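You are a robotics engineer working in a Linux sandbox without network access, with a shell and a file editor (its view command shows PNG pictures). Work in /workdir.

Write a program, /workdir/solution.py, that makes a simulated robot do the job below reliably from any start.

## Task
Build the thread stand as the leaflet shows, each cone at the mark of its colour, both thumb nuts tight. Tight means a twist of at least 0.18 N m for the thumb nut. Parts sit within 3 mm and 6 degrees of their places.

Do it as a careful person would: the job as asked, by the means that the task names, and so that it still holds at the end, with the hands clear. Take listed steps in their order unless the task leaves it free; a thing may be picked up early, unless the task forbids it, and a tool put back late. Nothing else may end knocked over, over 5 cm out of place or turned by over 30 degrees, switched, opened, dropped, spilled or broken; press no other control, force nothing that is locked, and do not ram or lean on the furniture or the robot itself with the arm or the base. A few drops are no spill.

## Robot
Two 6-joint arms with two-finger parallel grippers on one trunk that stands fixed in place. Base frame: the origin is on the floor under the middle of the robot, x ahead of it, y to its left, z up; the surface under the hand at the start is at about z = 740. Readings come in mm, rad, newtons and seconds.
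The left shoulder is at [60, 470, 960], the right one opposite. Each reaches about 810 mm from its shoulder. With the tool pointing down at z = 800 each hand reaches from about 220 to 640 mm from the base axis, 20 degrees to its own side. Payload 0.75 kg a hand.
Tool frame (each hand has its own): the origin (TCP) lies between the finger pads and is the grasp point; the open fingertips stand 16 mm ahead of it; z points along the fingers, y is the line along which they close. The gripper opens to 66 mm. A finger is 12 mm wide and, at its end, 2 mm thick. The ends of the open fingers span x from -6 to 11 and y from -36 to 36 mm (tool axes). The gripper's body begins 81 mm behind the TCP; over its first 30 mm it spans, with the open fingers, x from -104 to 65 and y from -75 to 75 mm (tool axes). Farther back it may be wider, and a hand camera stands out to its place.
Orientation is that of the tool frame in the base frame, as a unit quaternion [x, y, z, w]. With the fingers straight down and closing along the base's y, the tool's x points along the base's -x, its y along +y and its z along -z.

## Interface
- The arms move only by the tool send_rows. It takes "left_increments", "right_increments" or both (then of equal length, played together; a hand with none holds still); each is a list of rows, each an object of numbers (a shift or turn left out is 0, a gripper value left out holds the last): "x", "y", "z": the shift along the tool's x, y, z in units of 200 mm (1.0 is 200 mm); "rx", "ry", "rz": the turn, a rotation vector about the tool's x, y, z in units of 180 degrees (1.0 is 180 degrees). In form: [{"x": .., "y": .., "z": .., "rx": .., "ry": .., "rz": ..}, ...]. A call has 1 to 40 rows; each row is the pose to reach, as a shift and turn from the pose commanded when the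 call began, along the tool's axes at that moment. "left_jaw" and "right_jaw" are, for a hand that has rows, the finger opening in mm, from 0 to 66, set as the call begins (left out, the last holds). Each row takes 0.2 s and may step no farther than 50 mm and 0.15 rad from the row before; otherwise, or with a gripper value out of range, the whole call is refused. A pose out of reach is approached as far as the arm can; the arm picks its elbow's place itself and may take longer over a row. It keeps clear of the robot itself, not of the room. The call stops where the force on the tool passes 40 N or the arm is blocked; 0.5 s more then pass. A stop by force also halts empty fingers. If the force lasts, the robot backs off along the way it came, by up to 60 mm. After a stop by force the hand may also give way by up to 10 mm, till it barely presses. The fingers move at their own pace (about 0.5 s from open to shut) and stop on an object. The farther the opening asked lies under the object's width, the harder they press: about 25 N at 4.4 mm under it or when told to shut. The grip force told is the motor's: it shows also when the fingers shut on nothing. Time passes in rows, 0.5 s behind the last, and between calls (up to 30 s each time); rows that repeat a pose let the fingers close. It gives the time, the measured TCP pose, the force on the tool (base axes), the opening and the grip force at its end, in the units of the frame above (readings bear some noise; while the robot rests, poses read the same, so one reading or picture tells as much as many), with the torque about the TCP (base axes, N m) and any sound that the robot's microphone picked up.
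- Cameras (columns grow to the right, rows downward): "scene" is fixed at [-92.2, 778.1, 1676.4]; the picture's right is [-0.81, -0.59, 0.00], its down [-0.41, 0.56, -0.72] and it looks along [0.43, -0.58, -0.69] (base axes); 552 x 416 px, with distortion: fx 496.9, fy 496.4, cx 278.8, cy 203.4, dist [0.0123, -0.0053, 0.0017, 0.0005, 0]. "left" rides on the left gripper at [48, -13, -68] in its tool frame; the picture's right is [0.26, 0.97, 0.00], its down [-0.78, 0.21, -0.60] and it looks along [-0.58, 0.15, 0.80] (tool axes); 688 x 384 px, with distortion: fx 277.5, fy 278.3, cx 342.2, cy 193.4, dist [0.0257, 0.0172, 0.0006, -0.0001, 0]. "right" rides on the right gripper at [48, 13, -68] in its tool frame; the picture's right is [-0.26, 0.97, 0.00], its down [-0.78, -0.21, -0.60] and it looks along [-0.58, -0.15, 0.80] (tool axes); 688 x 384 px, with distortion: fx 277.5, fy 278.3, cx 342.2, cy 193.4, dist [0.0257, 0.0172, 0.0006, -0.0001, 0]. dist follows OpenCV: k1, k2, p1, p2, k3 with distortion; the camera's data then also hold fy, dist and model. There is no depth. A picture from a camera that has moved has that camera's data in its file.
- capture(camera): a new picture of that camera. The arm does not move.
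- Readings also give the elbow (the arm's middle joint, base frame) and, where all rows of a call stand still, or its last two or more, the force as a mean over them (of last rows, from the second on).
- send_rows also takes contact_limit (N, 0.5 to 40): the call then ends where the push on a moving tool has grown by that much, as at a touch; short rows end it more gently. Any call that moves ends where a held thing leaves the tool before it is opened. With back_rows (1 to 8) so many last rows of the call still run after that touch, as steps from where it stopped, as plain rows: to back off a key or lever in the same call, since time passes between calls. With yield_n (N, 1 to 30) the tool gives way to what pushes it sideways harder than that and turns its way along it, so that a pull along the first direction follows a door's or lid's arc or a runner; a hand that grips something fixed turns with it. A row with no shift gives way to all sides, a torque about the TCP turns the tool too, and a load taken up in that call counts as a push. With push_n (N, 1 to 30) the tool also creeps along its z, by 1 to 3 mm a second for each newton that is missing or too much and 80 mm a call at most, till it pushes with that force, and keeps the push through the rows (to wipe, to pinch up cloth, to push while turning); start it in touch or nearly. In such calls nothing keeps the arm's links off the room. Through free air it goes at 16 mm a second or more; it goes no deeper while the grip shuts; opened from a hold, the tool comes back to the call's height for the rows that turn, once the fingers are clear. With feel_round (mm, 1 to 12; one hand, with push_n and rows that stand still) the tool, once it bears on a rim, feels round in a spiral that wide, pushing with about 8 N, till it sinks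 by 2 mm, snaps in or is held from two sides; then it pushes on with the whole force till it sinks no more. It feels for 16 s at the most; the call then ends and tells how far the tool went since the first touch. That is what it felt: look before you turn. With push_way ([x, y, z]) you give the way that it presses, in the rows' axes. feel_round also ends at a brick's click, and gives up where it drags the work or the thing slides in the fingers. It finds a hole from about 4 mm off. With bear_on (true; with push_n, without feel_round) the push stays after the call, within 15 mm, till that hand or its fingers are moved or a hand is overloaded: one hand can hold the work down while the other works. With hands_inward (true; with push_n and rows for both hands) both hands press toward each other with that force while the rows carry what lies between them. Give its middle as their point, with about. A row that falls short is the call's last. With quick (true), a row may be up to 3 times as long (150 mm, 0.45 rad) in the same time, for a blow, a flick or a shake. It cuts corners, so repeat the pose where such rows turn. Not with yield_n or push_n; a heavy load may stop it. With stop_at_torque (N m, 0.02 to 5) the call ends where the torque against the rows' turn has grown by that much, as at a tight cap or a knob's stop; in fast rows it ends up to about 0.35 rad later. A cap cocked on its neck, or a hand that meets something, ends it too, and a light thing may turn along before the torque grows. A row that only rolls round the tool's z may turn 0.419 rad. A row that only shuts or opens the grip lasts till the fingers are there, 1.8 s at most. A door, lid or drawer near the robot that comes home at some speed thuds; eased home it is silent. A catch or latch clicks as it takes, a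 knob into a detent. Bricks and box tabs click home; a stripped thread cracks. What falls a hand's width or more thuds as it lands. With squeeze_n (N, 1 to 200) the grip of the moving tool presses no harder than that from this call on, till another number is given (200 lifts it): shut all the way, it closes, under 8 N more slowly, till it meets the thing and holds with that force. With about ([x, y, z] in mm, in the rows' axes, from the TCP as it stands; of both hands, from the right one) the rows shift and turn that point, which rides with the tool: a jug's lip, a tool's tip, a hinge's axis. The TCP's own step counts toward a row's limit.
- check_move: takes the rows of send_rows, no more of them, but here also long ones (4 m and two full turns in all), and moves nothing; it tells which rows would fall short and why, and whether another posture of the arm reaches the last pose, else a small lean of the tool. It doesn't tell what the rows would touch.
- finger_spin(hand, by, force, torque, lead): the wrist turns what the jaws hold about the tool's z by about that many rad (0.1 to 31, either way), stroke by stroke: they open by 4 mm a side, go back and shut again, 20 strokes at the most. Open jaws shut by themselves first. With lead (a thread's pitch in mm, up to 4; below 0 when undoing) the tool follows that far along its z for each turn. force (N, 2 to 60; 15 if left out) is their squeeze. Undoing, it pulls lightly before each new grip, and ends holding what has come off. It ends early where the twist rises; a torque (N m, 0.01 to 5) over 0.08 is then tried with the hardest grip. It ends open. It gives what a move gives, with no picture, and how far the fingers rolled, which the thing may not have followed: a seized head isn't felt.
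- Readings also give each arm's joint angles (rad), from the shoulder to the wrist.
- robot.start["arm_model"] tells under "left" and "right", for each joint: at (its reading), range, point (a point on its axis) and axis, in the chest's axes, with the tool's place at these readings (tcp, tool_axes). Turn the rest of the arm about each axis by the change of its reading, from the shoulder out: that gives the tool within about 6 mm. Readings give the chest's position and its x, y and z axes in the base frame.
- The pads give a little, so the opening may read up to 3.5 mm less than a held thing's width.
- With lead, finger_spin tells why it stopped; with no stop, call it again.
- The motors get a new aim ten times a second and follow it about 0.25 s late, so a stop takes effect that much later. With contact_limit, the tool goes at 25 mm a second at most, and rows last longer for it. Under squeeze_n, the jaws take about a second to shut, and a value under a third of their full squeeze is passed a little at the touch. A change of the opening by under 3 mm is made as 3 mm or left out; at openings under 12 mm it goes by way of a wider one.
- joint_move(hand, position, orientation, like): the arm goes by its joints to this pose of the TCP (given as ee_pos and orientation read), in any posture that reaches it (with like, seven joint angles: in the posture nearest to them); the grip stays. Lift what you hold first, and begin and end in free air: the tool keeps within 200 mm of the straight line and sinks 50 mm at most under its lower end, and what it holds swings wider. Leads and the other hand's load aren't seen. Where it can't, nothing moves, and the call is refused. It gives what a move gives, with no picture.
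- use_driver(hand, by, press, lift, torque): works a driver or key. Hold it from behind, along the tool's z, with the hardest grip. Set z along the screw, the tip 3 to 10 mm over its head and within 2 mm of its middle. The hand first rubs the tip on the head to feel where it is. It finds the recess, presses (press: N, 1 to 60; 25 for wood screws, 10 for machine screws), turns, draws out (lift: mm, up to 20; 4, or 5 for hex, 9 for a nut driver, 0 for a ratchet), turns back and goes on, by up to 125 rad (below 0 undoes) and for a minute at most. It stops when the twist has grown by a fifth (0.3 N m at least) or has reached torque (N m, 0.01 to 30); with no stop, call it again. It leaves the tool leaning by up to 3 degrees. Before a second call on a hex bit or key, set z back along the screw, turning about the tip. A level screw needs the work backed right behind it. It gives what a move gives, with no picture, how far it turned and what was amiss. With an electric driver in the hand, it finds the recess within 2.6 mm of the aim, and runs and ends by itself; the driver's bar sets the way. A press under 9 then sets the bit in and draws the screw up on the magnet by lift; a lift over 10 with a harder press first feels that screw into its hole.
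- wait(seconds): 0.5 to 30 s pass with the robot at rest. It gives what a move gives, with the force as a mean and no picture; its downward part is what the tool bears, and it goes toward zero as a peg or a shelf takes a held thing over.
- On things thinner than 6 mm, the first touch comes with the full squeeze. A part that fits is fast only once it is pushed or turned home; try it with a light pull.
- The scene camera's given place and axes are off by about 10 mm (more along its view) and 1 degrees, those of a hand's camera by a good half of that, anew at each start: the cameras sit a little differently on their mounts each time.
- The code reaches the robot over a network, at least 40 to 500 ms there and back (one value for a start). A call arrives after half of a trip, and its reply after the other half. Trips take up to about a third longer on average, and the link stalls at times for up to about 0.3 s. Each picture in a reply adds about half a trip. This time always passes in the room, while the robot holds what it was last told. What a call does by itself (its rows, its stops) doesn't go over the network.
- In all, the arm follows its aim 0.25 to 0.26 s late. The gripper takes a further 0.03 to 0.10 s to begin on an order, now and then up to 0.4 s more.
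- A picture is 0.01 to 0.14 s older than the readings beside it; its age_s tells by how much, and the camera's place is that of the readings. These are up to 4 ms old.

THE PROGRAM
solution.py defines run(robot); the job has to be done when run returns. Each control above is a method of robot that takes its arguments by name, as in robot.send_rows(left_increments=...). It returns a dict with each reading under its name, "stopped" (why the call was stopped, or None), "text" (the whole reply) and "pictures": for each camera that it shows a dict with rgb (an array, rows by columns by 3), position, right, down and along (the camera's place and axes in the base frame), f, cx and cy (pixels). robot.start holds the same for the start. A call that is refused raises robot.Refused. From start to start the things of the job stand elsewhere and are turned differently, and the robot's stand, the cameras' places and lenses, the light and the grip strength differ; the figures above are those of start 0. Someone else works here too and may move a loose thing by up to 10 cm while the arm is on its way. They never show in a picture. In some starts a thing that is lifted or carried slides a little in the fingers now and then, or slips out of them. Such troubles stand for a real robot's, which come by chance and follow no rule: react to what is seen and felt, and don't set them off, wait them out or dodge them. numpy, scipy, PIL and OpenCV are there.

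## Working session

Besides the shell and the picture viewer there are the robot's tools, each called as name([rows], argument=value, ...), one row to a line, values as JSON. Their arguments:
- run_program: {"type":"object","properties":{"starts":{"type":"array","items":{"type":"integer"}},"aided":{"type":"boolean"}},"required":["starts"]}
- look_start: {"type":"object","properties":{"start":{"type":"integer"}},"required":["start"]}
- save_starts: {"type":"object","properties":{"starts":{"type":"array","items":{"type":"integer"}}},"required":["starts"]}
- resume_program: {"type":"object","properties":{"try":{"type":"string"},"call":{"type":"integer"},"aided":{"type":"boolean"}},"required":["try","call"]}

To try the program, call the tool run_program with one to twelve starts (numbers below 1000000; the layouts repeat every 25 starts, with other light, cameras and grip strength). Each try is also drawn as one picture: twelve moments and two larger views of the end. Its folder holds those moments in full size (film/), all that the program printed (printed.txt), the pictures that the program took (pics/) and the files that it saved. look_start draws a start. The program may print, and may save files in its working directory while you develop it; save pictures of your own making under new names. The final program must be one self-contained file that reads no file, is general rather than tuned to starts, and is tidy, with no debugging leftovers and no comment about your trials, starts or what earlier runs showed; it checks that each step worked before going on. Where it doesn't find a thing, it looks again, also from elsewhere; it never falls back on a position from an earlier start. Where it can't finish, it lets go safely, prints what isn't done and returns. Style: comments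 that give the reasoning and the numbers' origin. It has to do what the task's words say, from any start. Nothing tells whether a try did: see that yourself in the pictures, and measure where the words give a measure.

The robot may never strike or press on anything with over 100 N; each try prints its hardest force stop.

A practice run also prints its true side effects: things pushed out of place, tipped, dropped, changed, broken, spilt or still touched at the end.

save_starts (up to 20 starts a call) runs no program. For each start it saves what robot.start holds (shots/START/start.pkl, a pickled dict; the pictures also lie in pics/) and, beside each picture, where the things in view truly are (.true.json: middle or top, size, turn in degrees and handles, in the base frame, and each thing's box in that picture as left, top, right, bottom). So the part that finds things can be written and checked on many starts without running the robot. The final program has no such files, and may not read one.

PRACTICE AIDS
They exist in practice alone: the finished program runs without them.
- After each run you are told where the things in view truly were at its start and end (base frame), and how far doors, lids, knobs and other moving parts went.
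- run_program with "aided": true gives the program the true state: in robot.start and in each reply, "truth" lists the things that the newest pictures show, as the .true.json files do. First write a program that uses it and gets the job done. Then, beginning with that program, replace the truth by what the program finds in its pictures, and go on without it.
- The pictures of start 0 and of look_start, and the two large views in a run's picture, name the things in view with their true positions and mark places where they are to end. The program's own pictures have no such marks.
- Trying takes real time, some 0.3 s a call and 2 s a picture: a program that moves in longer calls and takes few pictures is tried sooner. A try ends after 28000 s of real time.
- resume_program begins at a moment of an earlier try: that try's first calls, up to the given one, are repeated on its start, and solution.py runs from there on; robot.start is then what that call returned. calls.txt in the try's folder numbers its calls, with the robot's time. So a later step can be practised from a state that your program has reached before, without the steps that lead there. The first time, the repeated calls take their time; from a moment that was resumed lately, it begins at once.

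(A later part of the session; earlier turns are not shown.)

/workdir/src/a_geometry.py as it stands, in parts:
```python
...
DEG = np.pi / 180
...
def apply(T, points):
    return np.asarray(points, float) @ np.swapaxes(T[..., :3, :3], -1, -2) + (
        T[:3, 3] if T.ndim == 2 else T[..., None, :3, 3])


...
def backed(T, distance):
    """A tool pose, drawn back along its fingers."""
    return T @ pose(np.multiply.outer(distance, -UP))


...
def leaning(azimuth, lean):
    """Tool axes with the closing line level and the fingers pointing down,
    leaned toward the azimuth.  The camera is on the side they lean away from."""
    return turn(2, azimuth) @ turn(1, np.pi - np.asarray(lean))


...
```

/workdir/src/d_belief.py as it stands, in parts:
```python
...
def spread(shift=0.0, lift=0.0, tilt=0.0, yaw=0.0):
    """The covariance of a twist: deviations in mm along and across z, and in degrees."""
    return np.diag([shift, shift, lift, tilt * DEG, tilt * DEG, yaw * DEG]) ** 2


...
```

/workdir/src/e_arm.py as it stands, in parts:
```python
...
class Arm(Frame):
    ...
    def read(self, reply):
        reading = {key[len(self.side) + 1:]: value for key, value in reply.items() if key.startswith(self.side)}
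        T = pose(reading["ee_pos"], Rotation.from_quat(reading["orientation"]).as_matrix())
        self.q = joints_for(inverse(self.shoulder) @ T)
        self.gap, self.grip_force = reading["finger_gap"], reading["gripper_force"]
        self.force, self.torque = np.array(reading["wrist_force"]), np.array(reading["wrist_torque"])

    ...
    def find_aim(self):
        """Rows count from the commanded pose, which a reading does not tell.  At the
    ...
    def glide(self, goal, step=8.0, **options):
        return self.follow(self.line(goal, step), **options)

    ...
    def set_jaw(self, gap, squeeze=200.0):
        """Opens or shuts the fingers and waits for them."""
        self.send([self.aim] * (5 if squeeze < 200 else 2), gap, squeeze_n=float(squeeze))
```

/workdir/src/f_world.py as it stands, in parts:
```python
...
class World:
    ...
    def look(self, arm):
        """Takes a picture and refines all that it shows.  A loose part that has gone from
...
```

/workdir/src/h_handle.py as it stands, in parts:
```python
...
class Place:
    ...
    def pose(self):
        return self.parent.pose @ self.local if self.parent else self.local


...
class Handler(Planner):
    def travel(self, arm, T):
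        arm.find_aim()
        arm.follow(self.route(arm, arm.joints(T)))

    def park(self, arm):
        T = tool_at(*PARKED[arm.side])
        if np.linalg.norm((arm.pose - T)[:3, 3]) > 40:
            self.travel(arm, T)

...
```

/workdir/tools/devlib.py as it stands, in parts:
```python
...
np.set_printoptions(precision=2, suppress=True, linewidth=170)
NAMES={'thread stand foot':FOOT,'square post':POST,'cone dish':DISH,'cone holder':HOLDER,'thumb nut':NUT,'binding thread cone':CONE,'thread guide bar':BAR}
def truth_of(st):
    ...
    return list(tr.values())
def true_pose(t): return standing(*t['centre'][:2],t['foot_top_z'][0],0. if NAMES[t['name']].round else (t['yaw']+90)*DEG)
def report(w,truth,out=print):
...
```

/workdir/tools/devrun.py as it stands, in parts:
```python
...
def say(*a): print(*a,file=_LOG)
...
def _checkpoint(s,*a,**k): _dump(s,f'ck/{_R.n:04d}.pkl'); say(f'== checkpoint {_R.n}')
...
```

```bash
cd /workdir && sed -n 1,56p runs/012_start9/log.txt | cut -c1-200; echo ...; sed -n 276,403p runs/012_start9/log.txt | cut -c1-200
```

```text
  #2 t4 r travel [ 250. -400. 1040.] miss [2.8 0.6 1.8] cpu 0.1 dur 4.1
  #4 t8 l travel [ 300.  200. 1080.] miss [0.5 0.6 3.1] cpu 0.0 dur 3.5
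  #6 t10 l travel [ 420.  140. 1060.] miss [ 0.6  1.3 -0.5] cpu 0.0 dur 2.9
  #8 t14 l travel [ 440.  420. 1070.] miss [ 1.4 -1.5  0.5] cpu 0.1 dur 3.6
  #10 t17 l travel [ 270.  450. 1080.] miss [-0.1 -0.1  0.5] cpu 0.0 dur 2.7
  #12 t20 l travel [ 250.  560. 1060.] miss [ 0.1  0.2 -1.4] cpu 0.1 dur 2.9
  #13 t25 r travel [ 400. -100. 1040.] miss [-0.9  1.  -1.1] cpu 0.1 dur 4.9
  #15 t27 r travel [ 270.  -40. 1080.] miss [-0.3  0.1 -0.9] cpu 0.0 dur 2.7
  #17 t31 r travel [ 400. -220. 1050.] miss [-1.5  1.3  1.1] cpu 0.1 dur 3.3
  #19 t33 r travel [ 270. -260. 1060.] miss [ 0.  -0.1  1.3] cpu 0.0 dur 2.4
  #21 t36 r travel [ 250. -400. 1040.] miss [ 0.8 -0.5 -0.4] cpu 0.0 dur 2.9
leaflet [645.24  47.86 740.  ] zeros [array([  9.,   2.,   1., -27., -27., -38.]), array([ 15., -10.,  13., -38.,  36., -11.])]
 foot:-3.4,-2.1 cone:-3.6,-1.9 cone:-5.3,-1.5 cone:-4.1,-2.2 post:-3.4,-1.6 post:-3.3,-2.3 bar:-3.1,-2.2 dish:-2.6,-1.5 dish:-3.7,-1.5 dish:-3.0,-1.4 hold:-3.5,-2.4 hold:-3.2,-2.2 hold:-2.8,-1.5 thum:
== checkpoint 21
#21 t36 PICK dish at [ 617. -260.  740.] by right lean 30 score 12.7
   #22 t44 r jaw (44,) -> 44.0 f0.1 F [2.6 1.2 2.2]
  #23 t48 r travel [ 543. -260.  889.] miss [-0.95  0.34  0.3 ] cpu 0.1 dur 3.9
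  #24 t48 r look cpu 0.0:
  #25 t50 r travel [ 588. -261.  811.] miss [-1.2   0.07  1.61] cpu 0.0 dur 2.3
  #26 t50 r look cpu 0.0:
   #27 t52 r glide z39.1 miss [ 0.21 -1.65  0.72] rot [-0.02 -0.1   0.39] F [-4.5 -1.5  0.4] g44.0 lag [ 0  1 21  9  2 -6] 
  #28 t52 r look cpu 0.0:
   #29 t54 r glide z27.6 miss [2.58 0.32 1.77] rot [ 0.01 -0.44 -0.33] F [-4.2 -2.1  1.5] g44.0 lag [ 3  4 12  1  4  2] 
   #30 t55 r glide z23.3 miss [ 0.47  0.03 -0.14] rot [ 0.15 -0.07 -0.25] F [-4.5 -1.6  1.8] g44.0 lag [ 4  6 13 -8  6  5] 
   #31 t56 r jaw (0,) -> 20.5 f32.8 F [-4.8 -2.   1.5]
   #32 t58 r glide z25.0 miss [-0.28 -0.83  1.12] rot [ 0.11  0.16 -0.09] F [ 3.4  1.8 -2.3] g20.5 lag [ 2 51 -3  2  5 -3] 
  #33 t58 r look cpu 0.1: dish*[73/23][0.4 0.1 0.1][ 0.1 -0.5 -0. ]
#33 t58 PUT the middle dish at [426.  70. 756.]
  #34 t63 r travel [425.  69. 900.] miss [ 2.5  -1.55 -0.51] cpu 0.1 dur 5.1
  #35 t63 r look cpu 0.2: dish*[73/23][ 0.7 -0.1 -4. ][0.1 1.1 0. ]
   #36 t65 r glide z124.9 miss [-2.02 -2.63 -8.64] rot [-0.04  0.82  0.13] F [ 4.8  5.7 -1.2] g20.6 lag [-7 50 11  3 -1 -4] 
  #37 t65 r look cpu 0.2: dish*[74/23]
   #38 t66 r glide z120.9 miss [-1.53 -1.15  0.42] rot [ 0.02  0.19 -0.3 ] F [-0.3  1.1 -2.8] g20.6 lag [-3 48 26 -1  2 -2] 
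   #39 t67 r glide z117.9 miss [1.04 1.58 6.6 ] rot [-0.01 -0.83 -0.05] F [-1.3 -1.8 -0.6] g20.6 lag [  1  12  25   2  -2 -10] 
   #40 t69 r glide z105.9 miss [-0.02 -0.04 -1.08] rot [ 0.03 -0.25  0.08] F [0.9 2.7 1. ] g20.6 lag [-1  3  9  5 -9 -6] 
  #41 t69 r look cpu 0.2: foot[46/11] dish*[72/23]
   #42 t71 r glide z83.6 miss [-0.27 -0.04  0.72] rot [ 0.14 -0.07  0.18] F [0.6 1.8 1.5] g20.6 lag [ 0  3  3 -6  1  9] 
   #43 t73 r glide z62.4 miss [ 0.06 -0.09 -0.3 ] rot [ 0.11 -0.1  -0.18] F [1.3 1.9 1. ] g20.6 lag [ 4  4  3 -4 -2  0] 
   #44 t74 r glide z41.2 miss [ 0.18 -0.16 -1.33] rot [-0.05 -0.09  0.14] F [-0.1  2.1  1. ] g20.6 lag [ 2  7  2  2 -3  0] 
   #45 t76 r glide z19.9 miss [ 0.05 -0.14 -0.03] rot [ 0.04 -0.05  0.32] F [0.9 1.2 0.7] g20.6 lag [-1  5  3 -2  0  7] 
   #46 t77 r glide z14.4 miss [-0.41  0.76  2.25] rot [-0.17 -0.19 -0.18] F [ 0.3 -0.8  1.5] g20.6 lag [-1  1 12  5  3 -7] 
  #47 t77 r look cpu 0.2: foot[82/11] dish*[70/19]
   #48 t79 r jaw (44,) -> 43.6 f0.0 F [1.5 1.2 1.2]
   #49 t81 r glide z90.8 miss [0.04 0.76 2.26] rot [ 0.2  -0.02  0.12] F [ 3.6  4.7 -1.9] g43.6 lag [  5  53  -5 -11   1  13] 
  #50 t81 r look cpu 0.2: foot[79/24][0.  0.3 0. ][0. 0. 0.]
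== checkpoint 50
#50 t81 PICK dish at [ 472. -226.  740.] by right lean 30 score 11.9
  #52 t90 r travel [ 487. -200.  811.] miss [ 1.85 -0.38  0.54] cpu 0.1 dur 9.1
  #53 t90 r look cpu 0.1: foot[82/6][ 0.2 -0.   0. ][-0. -0.  0.]
   #54 t92 r glide z39.1 miss [ 0.38 -0.64  2.78] rot [ 0.   -0.04  0.26] F [ 7.1  4.3 -2.1] g43.6 lag [ 2 51 -3 -1  2 -6] 
  #55 t92 r look cpu 0.1:
   #56 t94 r glide z27.6 miss [-0.07 -0.67  1.67] rot [-0.08  0.1   0.25] F [ 7.3  3.8 -2.1] g43.6 lag [ 2 47  5 -2 -4 -3] 
   #57 t95 r glide z23.3 miss [0.76 1.06 4.36] rot [0.23 0.26 0.25] F [ 1.3  1.  -1. ] g43.6 lag [ 2 25 -7  3  6  2] 
   #58 t96 r jaw (0,) -> 20.5 f33.0 F [3.9 2.5 3.3]
   #59 t98 r glide z25.0 miss [-1.49 -2.87 -0.64] rot [ 0.27 -0.43  0.07] F [-1.3  0.2 -2.9] g20.5 lag [-1 51 11  4 -4  1] 
  #60 t98 r look cpu 0.1: dish*[75/22][-0.2 -0.  -0.1][-0.3  0.2  0. ]
...
#260 t406 PICK post at [542. 215. 748.] by left lean 45 score 10.5
  #261 t411 r travel [ 250. -400. 1040.] miss [ 2.19 -0.88 -1.51] cpu 0.1 dur 4.7
   #262 t412 l jaw (40,) -> 40.0 f0.1 F [ 0.4 -0.1 -1.2]
  #263 t418 l travel [ 457.  156. 1020.] miss [-1.1  -2.63 -0.41] cpu 0.2 dur 5.6
  #264 t418 l look cpu 0.1:
  #265 t420 l travel [509. 192. 957.] miss [-0.13 -2.19 -0.94] cpu 0.1 dur 2.1
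  #266 t420 l look cpu 0.1:
   #267 t422 l glide z190.6 miss [-0.87 -0.24  0.04] rot [-0.11 -0.18  0.23] F [ 0.1 -1.2  1.4] g40.0 lag [-3  6 -3 -3  7  1] 
  #268 t422 l look cpu 0.1:
   #269 t424 l glide z181.1 miss [-1.08  0.31 -2.34] rot [-0.36  0.04  0.13] F [-1.1  2.1  0.3] g40.0 lag [-3 10  1 -6  9  1] 
   #270 t425 l glide z177.6 miss [-0.27 -0.41 -0.94] rot [0.09 0.15 0.05] F [-2.1  1.1  1.1] g40.0 lag [-3  7  8 -8  5 -1] 
   #271 t426 l jaw (0,) -> 15.4 f33.1 F [-3.   0.9  2.4]
   #272 t429 l glide z47.5 miss [-1.26 -0.23 -3.41] rot [-0.04  0.38  0.07] F [-0.3  0.2 -4.2] g15.4 lag [  1  51  21  -6 -10  -1] 
  #273 t429 l look cpu 0.1: post*[93/12][-0.7  0.1 -0.2][-0.   0.3 -0. ]
#273 t429 PUT the right post at [ 430. -117.  756.]
  #274 t437 l travel [ 430. -116.  970.] miss [ 0.63 -1.27  3.52] cpu 0.1 dur 8.8
  #275 t437 l look cpu 0.1: post*[84/11]
   #276 t439 l glide z49.0 miss [-0.25  1.22 -0.85] rot [ 0.09  0.12 -0.36] F [ 5.2 -6.3 -1.7] g15.4 lag [ 1 50 -3  7 12 -5] 
  #277 t439 l look cpu 0.1: post*[83/11]
   #278 t441 l glide z45.0 miss [-0.3   1.5  -4.62] rot [ 0.04  0.1  -0.38] F [ 6.3 -7.7 -1.7] g15.4 lag [ 4 52 21  1 -2  2] 
   #279 t441 l glide z42.0 miss [1.16 1.37 2.19] rot [-0.09  0.12  0.13] F [-2.8  3.3 -3.8] g15.4 lag [ 5 41 14  5  4 -1] 
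   #280 t443 l glide z30.0 miss [ 2.61 -3.67  9.46] rot [-0.44 -1.09  0.18] F [ 5.8 -5.2  5.7] g15.4 lag [ 4 27  5 -3 -1  4] 
   #281 t445 l glide z56.0 miss [-0.44  1.46 -1.76] rot [ 0.08  0.17 -0.21] F [-5.1  5.9 -1.8] g15.4 lag [ 3  8 24 -1 -4  4] 
   #282 t446 l glide z49.0 miss [ 0.18  1.62 -3.2 ] rot [ 0.07  0.37 -0.16] F [-2.2  3.1 -2.9] g15.4 lag [ 4 26 -4  9 14 -5] 
   #283 t447 l glide z45.0 miss [ 0.07  0.9  -5.43] rot [-0.07  0.27 -0.23] F [ 5.8 -7.4 -1.2] g15.4 lag [ 3 58  6 10  3 -3] 
   #284 t448 l glide z42.0 miss [-1.39  0.12 -2.83] rot [0.14 0.03 0.09] F [ 6.6 -8.   0.6] g15.4 lag [ 1 52 20  4 -5  7] 
   #285 t449 l glide z30.0 miss [ 2.63 -2.07  9.82] rot [-0.51 -0.67  0.23] F [-2.   2.  -1.1] g15.4 lag [-1 30 -2  8  9 -5] 
   #286 t451 l glide z56.0 miss [-0.25  2.2  -6.28] rot [ 0.23  0.44 -0.02] F [-4.   4.5 -1.3] g15.4 lag [ 2 14 25 -1 -5 10] 
   #287 t452 l glide z49.0 miss [-0.6   0.74 -5.01] rot [-0.23  0.26 -0.67] F [ 4.7 -6.1 -0.8] g15.4 lag [ 1 43 19  9 -4 -4] 
   #288 t452 l glide z45.0 miss [-2.21  1.87 -3.13] rot [ 0.23  0.56 -0.16] F [-0.7  0.5 -3.1] g15.4 lag [-3 54  7 14  4 -9] 
   #289 t453 l glide z42.0 miss [ 0.11 -1.76  1.33] rot [ 0.19 -0.24  0.36] F [ 5.4 -6.4 -1.2] g15.4 lag [ -3  62 -10   8  13  -2] 
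   #290 t455 l glide z30.0 miss [ 1.26 -3.11  9.34] rot [-0.2  -0.81  0.11] F [ 4.4 -7.   0.5] g15.4 lag [ 0 48 -4  2 10 -4] 
   #291 t457 l glide z56.0 miss [ 1.11  1.46 -2.87] rot [-0.17  0.27 -0.19] F [-5.2  6.7 -2.7] g15.4 lag [ 3 12 18  5 -5  0] 
   #292 t458 l glide z49.0 miss [ 0.59 -0.9  -0.45] rot [ 0.1  -0.1   0.09] F [ 4.6 -4.   0.5] g15.4 lag [ 3 45 -9  5 11 -1] 
  #293 t458 l look cpu 0.1: post*[80/12][-0.7  0.  -0.1][0.  0.2 0. ]
   #294 t459 l glide z45.0 miss [ 0.03  1.66 -4.98] rot [ 0.06  0.44 -0.12] F [ 6.4 -7.5 -1.2] g15.4 lag [ 4 64 -3 10 10 -3] 
   #295 t460 l glide z42.0 miss [-0.03  1.25 -1.88] rot [ 0.05  0.29 -0.13] F [ 4.8 -4.4 -1.6] g15.4 lag [ 4 67 -8 13 15 -7] 
   #296 t461 l glide z30.0 miss [ 1.73 -2.41  9.26] rot [-0.45 -0.61 -0.07] F [ 5.1 -5.7  1.7] g15.4 lag [  2  48 -10  10  11 -13] 
   #297 t463 l glide z56.0 miss [-0.44 -1.3  -1.07] rot [ 0.23 -0.13  0.15] F [-6.8  6.5 -3.3] g15.4 lag [ 2 17  6 -4  1  7] 
   #298 t464 l glide z49.0 miss [ 1.52 -0.94  1.59] rot [-0.12  0.05  0.18] F [ 6.1 -7.2 -1.2] g15.4 lag [ -1  70 -32  11  23  -9] 
   #299 t465 l glide z45.0 miss [ 2.46 -0.26 -0.75] rot [-0.44  0.06 -0.09] F [ 7.6 -8.4 -0.6] g15.4 lag [ -2  70 -19  18  14 -13] 
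   #300 t466 l glide z42.0 miss [-0.02 -0.33 -0.37] rot [-0.21 -0.24 -0.32] F [ 6.6 -8.4 -0.4] g15.4 lag [-1 58  8  9 -2 -6] 
   #301 t467 l glide z30.0 miss [ 3.19 -6.43  9.46] rot [-0.66 -1.54 -0.37] F [ 2.6 -4.   6.8] g15.4 lag [ 1 22 -2 -7 -5 -3] 
   #302 t469 l glide z56.0 miss [ 0.51  1.67 -2.92] rot [0.13 0.31 0.18] F [-6.8  6.7 -2.6] g15.4 lag [ 3 14 14  1  2  8] 
   #303 t470 l glide z49.0 miss [ 0.3   2.56 -7.89] rot [-0.13  0.44 -0.58] F [ 5.4 -5.3 -0.4] g15.4 lag [ 4 42 17  7 -2  2] 
   #304 t471 l glide z45.0 miss [-2.01  1.26 -3.18] rot [ 0.31  0.34 -0.15] F [-0.8  0.8 -3.4] g15.4 lag [ 4 52 19  7  2 -2] 
   #305 t472 l glide z42.0 miss [-1.23 -0.73 -2.97] rot [ 0.22 -0.13  0.11] F [ 5.5 -6.7 -1.5] g15.4 lag [ 2 55 17 -3  0 10] 
   #306 t473 l glide z30.0 miss [ 0.53 -3.78  9.09] rot [-0.28 -1.02  0.17] F [ 4.4 -5.2  2.9] g15.4 lag [ 1 34 13 -4 -2  5] 
   #307 t475 l glide z56.0 miss [ 0.15  0.46 -3.11] rot [ 0.04  0.13 -0.05] F [-5.7  5.5 -1.8] g15.4 lag [ 1 13 19 -1 -5  6] 
   #308 t476 l glide z49.0 miss [ 0.67 -1.67  2.41] rot [-0.07 -0.27 -0.12] F [ 3.5 -3.7 -1.6] g15.4 lag [  2  42 -16   6  13  -7] 
  #309 t476 l look cpu 0.1: post*[80/12][-10.    0.1   0.6][0.  3.7 0.1]
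   #310 t477 l glide z45.0 miss [-0.35  0.23 -5.65] rot [-0.26  0.56 -0.14] F [ 5.9 -6.7 -1. ] g15.4 lag [ -6  65  -8  20   5 -13] 
   #311 t478 l glide z42.0 miss [ 0.88 -0.09 -1.42] rot [ 0.09  0.06 -0.13] F [ 4.5 -5.5 -2.2] g15.4 lag [ -4  73 -21  17  15 -14] 
   #312 t480 l glide z30.0 miss [ 0.15 -2.75  5.65] rot [-0.19 -0.63  0.1 ] F [ 5.9 -6.8  0.1] g15.4 lag [ 1 49 -1  4  3 -2] 
   #313 t482 l glide z56.0 miss [-2.87  1.73 -8.51] rot [ 0.48  0.41 -0.1 ] F [-0.4  1.2 -3.6] g15.4 lag [-2 50 34 -8 -9 17] 
   #314 t483 l glide z49.0 miss [ 2.98 -1.16  3.26] rot [-0.53 -0.26  0.18] F [ 2.5 -2.9 -2. ] g15.4 lag [-2 53 21  1 -1  4] 
   #315 t484 l glide z45.0 miss [ 2.75 -1.73  3.14] rot [-0.33 -0.39  0.25] F [ 4.2 -4.2 -0.3] g15.4 lag [-1 42 -8 11  6 -3] 
   #316 t484 l glide z42.0 miss [ 1.34 -0.34  0.57] rot [-0.29 -0.22  0.02] F [ 3.8 -3.8 -0.9] g15.4 lag [ 1 33  3  8 -1  0] 
   #317 t486 l glide z30.0 miss [-1.19 -0.19 -4.15] rot [ 0.01  0.11 -0.18] F [ 0.9 -0.1 -0.4] g15.4 lag [ 0 13  2  8  0 -3] 
  #318 t486 l look cpu 0.0: post*[88/12][0.3 0.2 0.1][ 0.1 -0.1  0. ]
   #319 t487 l glide z20.2 miss [ 0.33 -0.27 -2.45] rot [-0.04  0.02  0.01] F [ 2.2 -0.8 -0.6] g15.4 lag [ 0 14 -5  9  5 -2] 
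   #320 t488 l glide z14.7 miss [ 0.54 -2.05  0.86] rot [-0.04 -0.4  -0.19] F [ 3.2 -2.2  5.7] g15.4 lag [  0  16 -10   4   6  -4] 
  #321 t488 l look cpu 0.0: post*[87/12][-0.3  0.   0. ][ 0.   0.1 -0. ]
   #322 t490 l jaw (40,) -> 40.3 f0.1 F [0.9 0.2 0.7]
   #323 t492 l glide z219.7 miss [-1.32 -1.12  0.95] rot [ 0.14 -0.08  0.22] F [ 4.7 -6.3  0.1] g40.3 lag [-4 55 -8 10 -1 -3] 
  #324 t492 l look cpu 0.0:
== checkpoint 324
#324 t492 PICK post at [590. 249. 748.] by left lean 35 score 12.1
  #325 t496 l travel [ 543.  317. 1036.] miss [ 1.1  -0.46 -1.92] cpu 0.1 dur 3.8
  #326 t496 l look cpu 0.1: foot[80/15][ 0.5 -0.3 -0. ][0. 0. 0.] leafl[92/8][-1.4 -0.3  0. ][-0.  -0.   0.4]
  #327 t498 l travel [572. 275. 963.] miss [ 1.38 -0.16  4.45] cpu 0.0 dur 2.4
  #328 t498 l look cpu 0.1: foot[94/8]
   #329 t500 l glide z192.6 miss [-0.59 -0.43 -2.13] rot [-0.07 -0.33 -0.33] F [-4.3  1.   0.3] g40.3 lag [ 1  3 26 -2 -8  2] 
  #330 t500 l look cpu 0.1: foot[90/9]
   #331 t502 l glide z181.7 miss [-0.04 -0.12 -0.65] rot [-0.15  0.23 -0.12] F [-4.8  0.9 -1.5] g40.3 lag [ 0  4 21  6 -4 -6] 
   #332 t503 l glide z177.6 miss [ 1.56 -0.58  0.37] rot [ 0.02 -0.19  0.3 ] F [-5.1  1.9  0.1] g40.3 lag [ 2  8 13  6  3  1] 
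   #333 t504 l jaw (0,) -> 15.4 f33.2 F [-4.   2.   0.1]
   #334 t507 l glide z47.5 miss [ 0.53 -0.55 -2.12] rot [ 0.28 -0.    0.33] F [-0.8  0.6 -4. ] g15.4 lag [ 3 59 15 -6 -2 14] 
  #335 t507 l look cpu 0.1: foot[92/7] post*[91/11][-1.  -0.7 -0. ][-0.2  0.4  0.1]
#335 t507 PUT the left post at [420. 256. 756.]
  #336 t512 l travel [422. 256. 971.] miss [-0.72  0.72 -0.13] cpu 0.1 dur 5.8
  #337 t512 l look cpu 0.1: post*[85/13][ 0.1  0.4 -0.9][ 0.2 -0.  -0.1]
   #338 t514 l glide z48.5 miss [-3.65  3.19 -5.5 ] rot [-0.45  0.46  0.18] F [ 0.  -0.4 -0.3] g15.4 lag [-2  3  5  0  0 -5] 
  #339 t514 l look cpu 0.1: post*[78/13][ 0.   0.3 -0.1][ 0.1 -0.  -0. ]
   #340 t515 l glide z44.5 miss [-2.18  2.86 -2.83] rot [-0.44  0.37  0.15] F [-2.3  2.9 -0.8] g15.4 lag [-2  4 20 -3  5 -1] 
   #341 t516 l glide z41.5 miss [ 0.04  1.36 -0.65] rot [-0.36  0.13  0.01] F [-1.2  1.5 -0.1] g15.4 lag [-1  4 11 -2 10 -1] 
   #342 t518 l glide z29.5 miss [-1.53  0.33 -2.49] rot [-0.32  0.29 -0.53] F [ 1.1 -2.   0.6] g15.4 lag [ -3   3  -2  -3   4 -13] 
  #343 t518 l look cpu 0.1: post*[78/13]
   #344 t519 l glide z19.7 miss [-0.82  0.64 -2.25] rot [-0.49  0.38 -0.21] F [ 1.6 -0.2 -0.4] g15.4 lag [  0   8 -10  -6  10  -4] 
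   #345 t520 l glide z14.2 miss [1.68 0.51 0.9 ] rot [-0.05 -0.32  0.36] F [-0.2 -2.1  6.6] g15.4 lag [-4  5 -4  6  1 -2] 
  #346 t520 l look cpu 0.1: post*[82/13][ 0.1  0.3 -0. ][ 0.1 -0.   0. ]
   #347 t522 l jaw (40,) -> 40.4 f0.1 F [ 0.5 -0.8  1.8]
   #348 t524 l glide z230.1 miss [-0.31  0.49 -1.98] rot [-0.12  0.49 -0.05] F [ 1.5 -1.6 -1.2] g40.4 lag [ 4 38  1 -5 -3  1] 
  #349 t524 l look cpu 0.1:
== checkpoint 349
#349 t524 PICK cone at [425. 355. 740.] by left lean 30 score 9.2
  #350 t529 l travel [374. 406. 996.] miss [ 0.1  -0.83  0.18] cpu 0.1 dur 4.8
  #351 t529 l look cpu 0.2: foot[71/47][ 0.  -0.4 -0. ][-0.  -0.  -0.1]
  #352 t532 l travel [406. 374. 918.] miss [-2.02  0.6  -4.13] cpu 0.0 dur 2.9
   #353 t533 l jaw (66,) -> 66.0 f0.0 F [-0.4  0.2  1.2]
  #354 t533 l look cpu 0.2: foot[70/31]
   #355 t535 l glide z146.0 miss [ 0.11  0.91 -2.25] rot [ 0.34  0.05 -0.08] F [-3.2  0.4  0.1] g66.0 lag [ 10   7  17 -11   4  19] 
  #356 t535 l look cpu 0.2: foot[94/19]
   #357 t536 l glide z134.4 miss [-0.43 -1.5   0.35] rot [ 0.31  0.08 -0.12] F [-2.4  0.6  0.3] g66.0 lag [ 5  2 14 -2  8  2] 
   #358 t537 l glide z130.1 miss [ 1.46 -1.67  0.98] rot [-0.37 -0.12  0.1 ] F [-2.5  0.3  0.7] g66.0 lag [ -1   2  11   8  -2 -13] 
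   #359 t539 l jaw (0,) -> 44.8 f33.1 F [-2.   0.3  0. ]
   #360 t541 l glide z25.0 miss [ 1.22 -1.12 -0.41] rot [ 0.31 -0.32  0.38] F [-0.6  0.1 -3. ] g44.8 lag [  3  41  16 -20  -3  26] 
  #361 t541 l look cpu 0.2: foot[87/19] cone*[81/8][ 0.2 -0.4  0.2][-0.4 -0.2  0. ]
#361 t541 PUT the right cone at [428. -41. 759.]
  #362 t549 l travel [ 430.  -44. 1008.] miss [-1.54 -0.84  0.27] cpu 0.3 dur 8.3
  #363 t549 l look cpu 0.1: cone*[76/8][-0.  -0.4  0.5][-0.3 -0.2  0. ]
   #364 t551 l glide z125.1 miss [ 0.84  0.77 -0.74] rot [-0.39  0.11  0.1 ] F [ 0.9 -1.5  0.7] g44.6 lag [-5 11  0  6  6 -1] 
  #365 t551 l look cpu 0.1: cone*[67/8][-0.4  0.3  0. ][0.1 0.2 0. ]
   #366 t552 l glide z121.1 miss [ 0.52  1.33 -3.9 ] rot [-0.07  0.43 -0.04] F [ 3.9 -4.2  0.2] g44.6 lag [-4 40 -3  6  8 -1] 
   #367 t553 l glide z118.1 miss [ 0.8   0.69 -0.9 ] rot [-0.07  0.02 -0.17] F [ 5.  -7.3  0.4] g44.6 lag [ 1 57  1  6  5 -3] 
   #368 t555 l glide z106.1 miss [-0.85 -0.9   2.51] rot [ 0.07 -0.3   0.06] F [ 5.5 -6.6 -0.3] g44.6 lag [ 4 50  6 -2  2  0] 
  #369 t555 l look cpu 0.1: cone*[71/8][-0.2  0.2  0. ][0.1 0.1 0. ]
   #370 t557 l glide z87.0 miss [ 0.5  -1.38  4.37] rot [-0.26 -0.57  0.4 ] F [ 0.1  0.3 -0.7] g44.6 lag [ 1 14  5  4 -1  0] 
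   #371 t558 l glide z65.7 miss [ 1.68  1.05 -0.75] rot [-0.21 -0.13 -0.09] F [-0.7  0.5 -0.5] g44.6 lag [-1  8  7  2 -1 -2] 
   #372 t560 l glide z44.4 miss [-0.04 -0.23  0.34] rot [-0.09  0.17 -0.19] F [ 0.6 -1.1 -0.1] g44.6 lag [  3  14 -10   3  14  -7] 
   #373 t562 l glide z23.1 miss [ 0.39 -0.35  0.43] rot [-0.09  0.17 -0.  ] F [1.6 0.  0.8] g44.6 lag [ -1  15 -12   3  16  -4] 
   #374 t563 l glide z17.6 miss [ 2.08 -0.75  2.84] rot [ 0.02 -0.14  0.11] F [-0.9  0.  11.8] g44.6 lag [ -1  15 -13  -3  14   5] 
  #375 t563 l look cpu 0.1: cone*[73/7]
   #376 t564 l jaw (66,) -> 65.6 f0.1 F [ 1.4 -1.8  2.1]
   #377 t567 l glide z195.9 miss [ 1.84 -0.5   3.39] rot [-0.14 -0.32 -0.  ] F [ 2.6 -4.7  0.4] g65.6 lag [ -2  54 -10   2   1  -2] 
  #378 t567 l look cpu 0.1: cone[77/15][-0.   0.   1.8][-0.3 -0.4 -0. ]
== checkpoint 378
#378 t567 PICK cone at [298. 449. 740.] by left lean 20 score 9.6
```

```bash
cd /workdir && sed -n 463,590p runs/012_start9/log.txt | cut -c1-230
```

```text
  #434 t646 l look cpu 0.1: cone[75/17][-0.   0.2  1.8][-0.6 -0.4  0. ]
== checkpoint 434
#434 t646 PICK bar at [314. 134. 754.] by left lean 10 score 13.1
   #435 t648 l jaw (44,) -> 43.8 f0.1 F [ 0.2  0.6 -1.3]
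  #436 t653 l travel [314. 158. 910.] miss [1.51 2.43 0.76] cpu 0.1 dur 5.5
  #437 t653 l look cpu 0.2: foot[63/26][ 0.3  0.2 -0. ][-0.  0.  0.]
  #438 t656 l travel [314. 142. 822.] miss [ 0.81  1.46 -0.46] cpu 0.1 dur 2.4
  #439 t656 l look cpu 0.2: foot[75/24]
   #440 t658 l glide z45.4 miss [-1.28 -0.26  0.78] rot [0.24 0.28 0.15] F [-2.3  1.6  1.1] g43.8 lag [ 3  3 11  6 10 -7] 
  #441 t658 l look cpu 0.2: foot[78/23]
   #442 t659 l glide z32.3 miss [-0.69 -1.87 -0.23] rot [ 0.29 -0.09 -0.05] F [-1.2  2.7  1.5] g43.8 lag [ 3  7  8 -1 10 -4] 
   #443 t660 l glide z27.4 miss [ 0.85 -1.23  0.83] rot [-0.44 -0.33  0.16] F [ 0.3 -0.1  0.7] g43.8 lag [-1  2 -1  0 -1 -3] 
   #444 t662 l jaw (0,) -> 23.5 f32.8 F [ 0.9 -0.4  5.9]
   #445 t664 l glide z39.0 miss [-2.03  1.89 -3.31] rot [0.4  0.27 0.18] F [ 0.1  0.2 -4.1] g23.5 lag [ 1 48 17 -5 -7  7] 
  #446 t664 l look cpu 0.1: foot[78/20] bar*[88/30][-0.  -0.1  0.2][0.2 0.  0. ]
#446 t664 PUT the guide bar at [425.  70. 971.]
  #447 t670 l travel [ 425.   68. 1028.] miss [ 0.31  3.48 -1.61] cpu 0.2 dur 6.4
  #448 t670 l look cpu 0.2: foot[96/5] bar*[84/30][ 0.   0.4 -1.2][0.1 0.  0. ]
   #449 t672 l glide z262.7 miss [ 2.02 -1.06 -5.18] rot [0.43 0.33 0.14] F [ 1.2 -0.1  0.7] g23.5 lag [ 6 14 -7  1  9  3] 
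  #450 t672 l look cpu 0.1: foot[97/5] bar*[86/30]
   #451 t673 l glide z258.7 miss [ 0.04  0.14 -4.33] rot [0.29 0.15 0.01] F [ 6.3 -6.2  0.2] g23.5 lag [ 7 55  6 -2  1  5] 
   #452 t674 l glide z255.7 miss [ 0.07  0.   -1.22] rot [ 0.12 -0.02 -0.06] F [ 6.9 -5.8  0.9] g23.5 lag [ 8 55  3 -4  3  5] 
   #453 t675 l glide z243.7 miss [-0.06 -0.22  1.28] rot [-0.03 -0.03  0.06] F [ 5.  -5.2 -1.3] g23.5 lag [ 4 53 -5  0  8 -2] 
  #454 t675 l look cpu 0.2: foot[97/5] bar*[86/30]
   #455 t677 l glide z234.7 miss [-0.55 -0.27  0.36] rot [ 0.23  0.04 -0.  ] F [ 6.1 -6.2 -0.3] g23.5 lag [ 4 56 -6 -3 11 -3] 
   #456 t678 l glide z229.2 miss [ 0.14 -0.91  3.97] rot [-0.09 -0.13  0.01] F [ 5.  -4.8 -0.8] g23.5 lag [  2  55 -16  -1  16  -5] 
  #457 t678 l look cpu 0.2: foot[98/5] bar*[81/26]
   #458 t680 l jaw (44,) -> 44.5 f0.1 F [ 5.  -5.1  1.6]
   #459 t682 l glide z300.6 miss [1.33 1.69 3.86] rot [-0.32 -0.33  0.13] F [-1.5  1.5 -3. ] g44.5 lag [ 0 29 18  3 -8  3] 
  #460 t682 l look cpu 0.2: foot[97/7][ 0.3 -0.2 -0. ][ 0. -0.  0.] bar[86/28][-0.1 -0.1  1.3][ 0.4  0.  -0.1]
== checkpoint 460
#460 t682 PICK thumb nut at [305. -99. 740.] by right lean 0 score 13.9
  #461 t688 l travel [ 250.  560. 1060.] miss [0.69 0.24 0.5 ] cpu 0.2 dur 6.4
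  #462 t692 r travel [307. -96. 908.] miss [-0.72  0.91  0.49] cpu 0.1 dur 4.1
  #463 t692 r look cpu 0.2: foot[79/24]
  #464 t695 r travel [307. -96. 818.] miss [-0.93 -1.92 -0.59] cpu 0.0 dur 2.2
  #465 t695 r look cpu 0.1: foot[85/23]
   #466 t697 r glide z41.3 miss [ 0.27 -0.99  0.63] rot [-0.09  0.04  0.09] F [-0.5  0.2  1.8] g44.4 lag [-2  1  5  5  3 -7] 
  #467 t697 r look cpu 0.1: foot[84/21]
   #468 t698 r glide z28.0 miss [-0.82 -1.43 -2.  ] rot [0.06 0.4  0.03] F [-0.5 -0.8  1.2] g44.4 lag [-2  6  7  3  4 -5] 
   #469 t699 r glide z23.0 miss [-0.44  0.42 -0.18] rot [-0.09 -0.07  0.01] F [-1.5 -1.1  1. ] g44.4 lag [ 0  4 11  0  2  1] 
   #470 t700 r jaw (0,) -> 26.4 f32.7 F [-0.3 -1.8  0.9]
   #471 t702 r glide z25.0 miss [0.35 1.48 2.37] rot [-0.16 -0.01 -0.04] F [ 0.1  0.8 -1.8] g26.4 lag [ 0 46  7  2  2 -1] 
  #472 t702 r look cpu 0.2: foot[74/16] thumb*[60/20][0.6 0.2 0.5][-0. -0.  0.]
#472 t702 PUT the right thumb nut at [ 430. -117.  979.]
  #473 t708 r travel [ 433. -114. 1037.] miss [ 1.37 -0.54 -0.61] cpu 0.1 dur 5.5
  #474 t708 r look cpu 0.2: foot[97/14] thumb*[61/20]
   #475 t710 r glide z263.0 miss [ 1.91 -0.05  1.97] rot [ 0.05 -0.26  0.49] F [6.3 4.9 2.5] g26.2 lag [ -2  55 -10   3   7  -1] 
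  #476 t710 r look cpu 0.2: foot[98/13] thumb*[61/20]
   #477 t711 r glide z259.0 miss [-0.54 -0.01  1.71] rot [ 0.05 -0.52 -0.21] F [5.9 5.  2.4] g26.2 lag [-1 43 10  0 -6  4] 
   #478 t712 r glide z256.0 miss [-0.99 -0.14  3.93] rot [ 0.   -0.41 -0.11] F [1.6 1.1 2. ] g26.2 lag [ 3  5 13 -1 -5 -5] 
   #479 t714 r glide z244.0 miss [0.92 0.41 1.22] rot [ 0.02 -0.41  0.14] F [ 2.2  3.6 12.2] g26.2 lag [ 3  4  3  0 -1 -4] 
  #480 t714 r look cpu 0.2: foot[97/12] thumb*[60/20]
   #481 t715 r glide z242.8 miss [-0.44 -0.53  2.6 ] rot [-0.05 -0.26 -0.2 ] F [-0.5  0.9  6.7] g26.2 lag [ 2 -1 12  1 -8  1] 
   #482 t716 r glide z237.3 miss [1.99 1.68 7.67] rot [ 0.01 -1.25  0.14] F [ 2.4  2.6 15.5] g26.2 lag [ 0 -2 -9  4  2 -4] 
  #483 t716 r look cpu 0.2: foot[98/13] thumb*[60/20]
   #484 t718 r jaw (44,) -> 44.2 f0.1 F [1.2 0.7 1.4]
   #485 t720 r glide z315.3 miss [-1.56 -0.78  0.9 ] rot [ 0.07 -0.07 -0.02] F [-5.6 -4.6 -3.2] g44.2 lag [  1  -5  33  -2 -14   1] 
  #486 t720 r look cpu 0.2: foot[98/13][ 0.  -0.3  0. ][ 0. -0.  0.] thumb[74/25][-0.2  0.   7.9][ 0.1  0.  -0. ]
== checkpoint 486
#486 t720 PICK thumb nut at [533. -70. 740.] by right lean 20 score 10.8
  #487 t728 r travel [ 533. -120.  900.] miss [ 1.13  0.81 -1.6 ] cpu 0.1 dur 7.9
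  #488 t728 r look cpu 0.1: foot[68/14]
  #489 t730 r travel [533. -89. 815.] miss [ 0.5   0.38 -0.47] cpu 0.1 dur 2.3
  #490 t730 r look cpu 0.1: foot[90/12]
   #491 t732 r glide z40.7 miss [ 2.14 -0.65  1.59] rot [ 0.23 -0.16 -0.23] F [-5.5 -4.   0.9] g44.2 lag [ -4   8  14   2   5 -11] 
  #492 t732 r look cpu 0.1: foot[85/11]
   #493 t734 r glide z28.2 miss [ 0.92 -0.04  2.66] rot [ 0.35 -0.    0.22] F [-4.4 -3.3  1.5] g44.2 lag [-2  2 20 -2  2 -3] 
   #494 t735 r glide z23.5 miss [ 1.6   0.06 -0.12] rot [ 0.27  0.   -0.19] F [-5.8 -3.5  1.1] g44.2 lag [-3  7 13 -9  3  6] 
   #495 t736 r jaw (0,) -> 26.2 f32.4 F [-2.9 -1.7  1.5]
   #496 t738 r glide z25.0 miss [ 0.05 -0.13  1.62] rot [-0.26  0.24  0.01] F [ 1.6  1.1 -1.9] g26.2 lag [ 0 62  2 -2  8 -1] 
  #497 t738 r look cpu 0.1: foot[85/5] thumb*[64/19][0.1 0.4 0.6][-0.3 -0.   0. ]
#497 t738 PUT a free spot at [327.   4. 740.]
  #499 t749 r travel [327.   3. 785.] miss [ 0.97 -1.35 -0.55] cpu 0.3 dur 10.7
  #500 t749 r look cpu 0.2: foot[66/14] thumb*[65/19]
   #501 t751 r glide z4.0 miss [-1.   -1.22 -2.9 ] rot [-0.05  0.44  0.28] F [-0.5 -1.5  0.4] g26.2 lag [-1  9  6 -2  8  0] 
   #502 t752 r glide z-1.5 miss [-0.7   0.16  1.35] rot [-0.05 -0.01 -0.31] F [-2.3 -2.4  5.8] g26.2 lag [0 0 7 3 7 2] 
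  #503 t752 r look cpu 0.2: foot[70/14][-2.1 -2.6 -0. ][ 0.  -0.  -0.2] cone[69/7][0.  0.1 1.7][ 0.4  0.5 -0. ] thumb*[65/20]
   #504 t753 r jaw (44,) -> 44.2 f0.0 F [-0.6 -0.4  2.2]
   #505 t756 r glide z72.3 miss [ 1.45 -0.72  2.48] rot [ 0.68 -0.31  0.36] F [ 1.9  4.5 -2.2] g44.2 lag [  1  42   5 -11  -9  12] 
  #506 t756 r look cpu 0.2: foot[65/22][ 1.   1.6 -0.1][ 0. -0.  0.] cone[73/17][-0.1  0.3 -0.9][ 0.   0.7 -0. ] dish[68/9][-0.  -0.1  1.7][ 0.7  0.2 -0. ] thumb[72/25][0.9 0.7 0. ][-0.  0. -0.]
== checkpoint 506
#506 t756 PICK thumb nut at [327.   4. 740.] by left lean 0 score 13.8
  #507 t762 r travel [ 250. -400. 1040.] miss [ 0.29  0.27 -0.39] cpu 0.1 dur 5.9
  #508 t769 l travel [328.   1. 908.] miss [-0.17 -0.86  0.87] cpu 0.2 dur 7.2
  #509 t769 l look cpu 0.1: foot[80/21][ 0.3  0.4 -0. ][ 0.  -0.   0.1]
  #510 t771 l travel [328.   1. 818.] miss [ 1.51 -0.65  0.82] cpu 0.0 dur 2.2
  #511 t771 l look cpu 0.1: foot[80/20]
   #512 t773 l glide z41.3 miss [ 0.93  0.58 -1.1 ] rot [ 0.02  0.29 -0.55] F [ 0.3 -1.3  0.8] g44.5 lag [  1  12 -11   5   9  -2] 
  #513 t773 l look cpu 0.1: foot[77/18]
   #514 t774 l glide z28.0 miss [-2.71 -0.13 -1.19] rot [ 0.28  0.1  -0.04] F [ 1.7 -1.  -0.7] g44.5 lag [ 1  7 -4  0  4 -4] 
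   #515 t776 l glide z23.0 miss [ 1.3   0.78 -2.03] rot [-0.01  0.3  -0.04] F [-2.4  3.9  1.2] g44.5 lag [-3 15  4  0  9 -3] 
   #516 t777 l jaw (0,) -> 26.0 f33.4 F [-1.9  2.5  0.5]
   #517 t778 l glide z25.0 miss [ 1.05 -0.13  1.5 ] rot [-0.07  0.06  0.31] F [ 0.  -0.3 -2.3] g26.0 lag [ 1 55  7  1 -2  5] 
  #518 t778 l look cpu 0.2: foot[79/18] thumb*[60/19][0.  0.1 0.5][0.1 0.  0. ]
#518 t778 PUT the left thumb nut at [419. 256. 978.]
  #519 t785 l travel [ 421.  253. 1035.] miss [-0.38  1.48 -2.21] cpu 0.1 dur 6.1
  #520 t785 l look cpu 0.2: foot[96/16][ 0.   0.2 -0. ][-0.  -0.   0.1] thumb*[52/19]
   #521 t786 l glide z262.6 miss [ 0.22 -1.09 -1.91] rot [0.21 0.23 0.06] F [-0.2 -0.5  1. ] g26.0 lag [ 2  8 -4  2  4 -5] 
  #522 t786 l look cpu 0.2: foot[96/16] thumb*[54/19]
   #523 t788 l glide z258.6 miss [ 0.72 -0.52 -3.58] rot [0.1  0.25 0.14] F [ 2.6 -2.4  1.9] g26.0 lag [-2 33 -2 -1 -1 -3] 
   #524 t788 l glide z255.6 miss [ 1.18  0.74 -0.78] rot [-0.22 -0.1   0.03] F [ 3.8 -2.7  0.9] g26.0 lag [-2 42  1  3 -3  3] 
   #525 t790 l glide z243.6 miss [-0.29  0.49  1.14] rot [-0.12 -0.41 -0.18] F [ 3.8 -2.4  6. ] g26.0 lag [ 4 23  5  2 -4  0] 
  #526 t790 l look cpu 0.2: foot[95/16] thumb*[59/19]
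   #527 t791 l glide z242.4 miss [-0.15  0.12  2.61] rot [-0.13 -0.36 -0.05] F [-1.3  0.7  5.5] g26.0 lag [ 5 -2  7 -2 -7 -4] 
   #528 t793 l glide z236.9 miss [ 2.22 -1.4   7.94] rot [-0.51 -1.06  0.04] F [ 1.5 -1.7 18.6] g26.0 lag [  4  -8 -15  -2   5  -2] 
  #529 t793 l look cpu 0.2: foot[95/15] thumb*[57/19]
   #530 t794 l jaw (44,) -> 44.0 f0.1 F [-0.1  0.2  1. ]
   #531 t797 l glide z311.7 miss [-0.27  0.09 -4.27] rot [0.08 0.61 0.01] F [-0.4 -0.1 -2.8] g44.0 lag [  3  33  25   2 -11   0] 
  #532 t797 l look cpu 0.2: foot[95/16] thumb[67/25][-0.1  0.3  7.4][-0.1  0.1 -0. ]
== checkpoint 532
```

```bash
cd /workdir && echo '{"9": ["012_start9", 532]}' > resume.json && cat > tools/hook.py <<'E'
def nuts_truth():
    return [(t['centre'],t.get('yaw'),t.get('foot_top_z')) for t in (_R.truth or {'things':[]})['things'] if t['name'] in('thumb nut','thread stand foot')] if isinstance(_R.truth,dict) else [(t['centre'],t.get('yaw'),t.get('foot_top_z')) for t in (_R.truth or []) if t['name'] in('thumb nut','thread stand foot')]
def hook(job):
    job.park(job.left)
    arm=job.right; place=job.nuts[1]; nut=place.part
    az=np.arctan2(*(nut.pose-arm.shoulder)[1::-1,3])
    def tool(h,az=az,lean=0): return pose(apply(nut.pose,(0,0,12+h)),leaning(az,lean*DEG))@pose((0,0,-11))
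    job.travel(arm,tool(40)); job.look(arm); say(nuts_truth())
    arm.glide(tool(15)); job.look(arm)
    arm.glide(tool(4),4); arm.glide(tool(0),4)
    for k in range(9):
        o=arm.robot.finger_spin(hand='right',by=6.28,lead=1.0,torque=0.3); arm.read(o)
        say('spin',k,o['text'].replace('\n',' | ')); say('   q',arm.q,'pose',arm.pose[:3,3],'off',(arm.pose-nut.pose)[:3,3])
        nut.slack=spread(.5,3,1,1); job.look(arm); say('   nut',nut.local[:3,3],nuts_truth())
        if k>2 and ('twist' in o['text'] or 'tight' in o['text']) and 'no stop' not in o['text']: 
            if k>5: break
    arm.aim_known=False; arm.find_aim(); arm.set_jaw(44); arm.glide(backed(arm.pose,55)); job.look(arm); say(nuts_truth()); _checkpoint(job)
E
```

```text
(no output)
```

resume_program(try="012_start9", call=532, aided=true)

```text
start 9: the program ran to its end; ended at 952 s after 25 calls; force stops 0; side effects: none; picture: runs/013_start9/film.png
truly, at the start (base frame, mm): thread stand foot middle [429.0, 72.0, 797.0], turned -88.0 degrees; square post middle [546.0, 217.0, 866.0], turned -55.0 degrees; square post middle [595.0, 252.0, 866.0], turned -55.0 degrees; cone dish middle [340.0, -226.0, 750.0], turned 95.0 degrees; cone holder middle [590.0, 91.0, 757.0], turned 167.0 degrees; binding thread cone middle [619.0, 352.0, 824.0], turned -169.0 degrees; cone dish middle [475.0, -224.0, 750.0], turned -90.0 degrees; cone holder middle [604.0, -42.0, 757.0], turned 108.0 degrees; binding thread cone middle [303.0, 452.0, 824.0], turned -178.0 degrees; cone dish middle [621.0, -259.0, 750.0], turned 31.0 degrees; cone holder middle [555.0, 23.0, 757.0], turned -144.0 degrees; binding thread cone middle [429.0, 358.0, 824.0], turned 14.0 degrees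; thread guide bar middle [318.0, 137.0, 758.0], turned -90.0 degrees; thumb nut middle [537.0, -68.0, 749.0], turned 120.0 degrees; thumb nut middle [582.0, -137.0, 749.0], turned 122.0 degrees; bar rest middle [318.0, 137.0, 747.0], turned -90.0 degrees
truly, at the end (base frame, mm): thread stand foot middle [429.0, 72.0, 797.0], turned -88.0 degrees; square post middle [434.0, -115.0, 874.0], turned -178.0 degrees; square post middle [424.0, 258.0, 874.0], turned 2.0 degrees; cone dish middle [426.0, 182.0, 766.0], turned -53.0 degrees; binding thread cone middle [426.0, 183.0, 843.0], turned -123.0 degrees; cone dish middle [431.0, -38.0, 766.0], turned 107.0 degrees; binding thread cone middle [431.0, 73.0, 843.0], turned 139.0 degrees; cone dish middle [428.0, 72.0, 766.0], turned 93.0 degrees; binding thread cone middle [433.0, -39.0, 843.0], turned 0.0 degrees; thread guide bar middle [429.0, 72.0, 975.0], turned -89.0 degrees; thumb nut middle [424.0, 258.0, 994.0], turned 107.0 degrees; thumb nut middle [434.0, -115.0, 994.0], turned 0.0 degrees; knurled nut middle [320.0, 565.0, 750.0], turned -90.0 degrees; scrap tray middle [445.0, 503.0, 755.0], turned -90.0 degrees; chain divider middle [370.0, -390.0, 755.0], turned -85.0 degrees; bar rest middle [318.0, 137.0, 747.0], turned -90.0 degrees
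calls 557 sim 951 real 366 cpu 3
```

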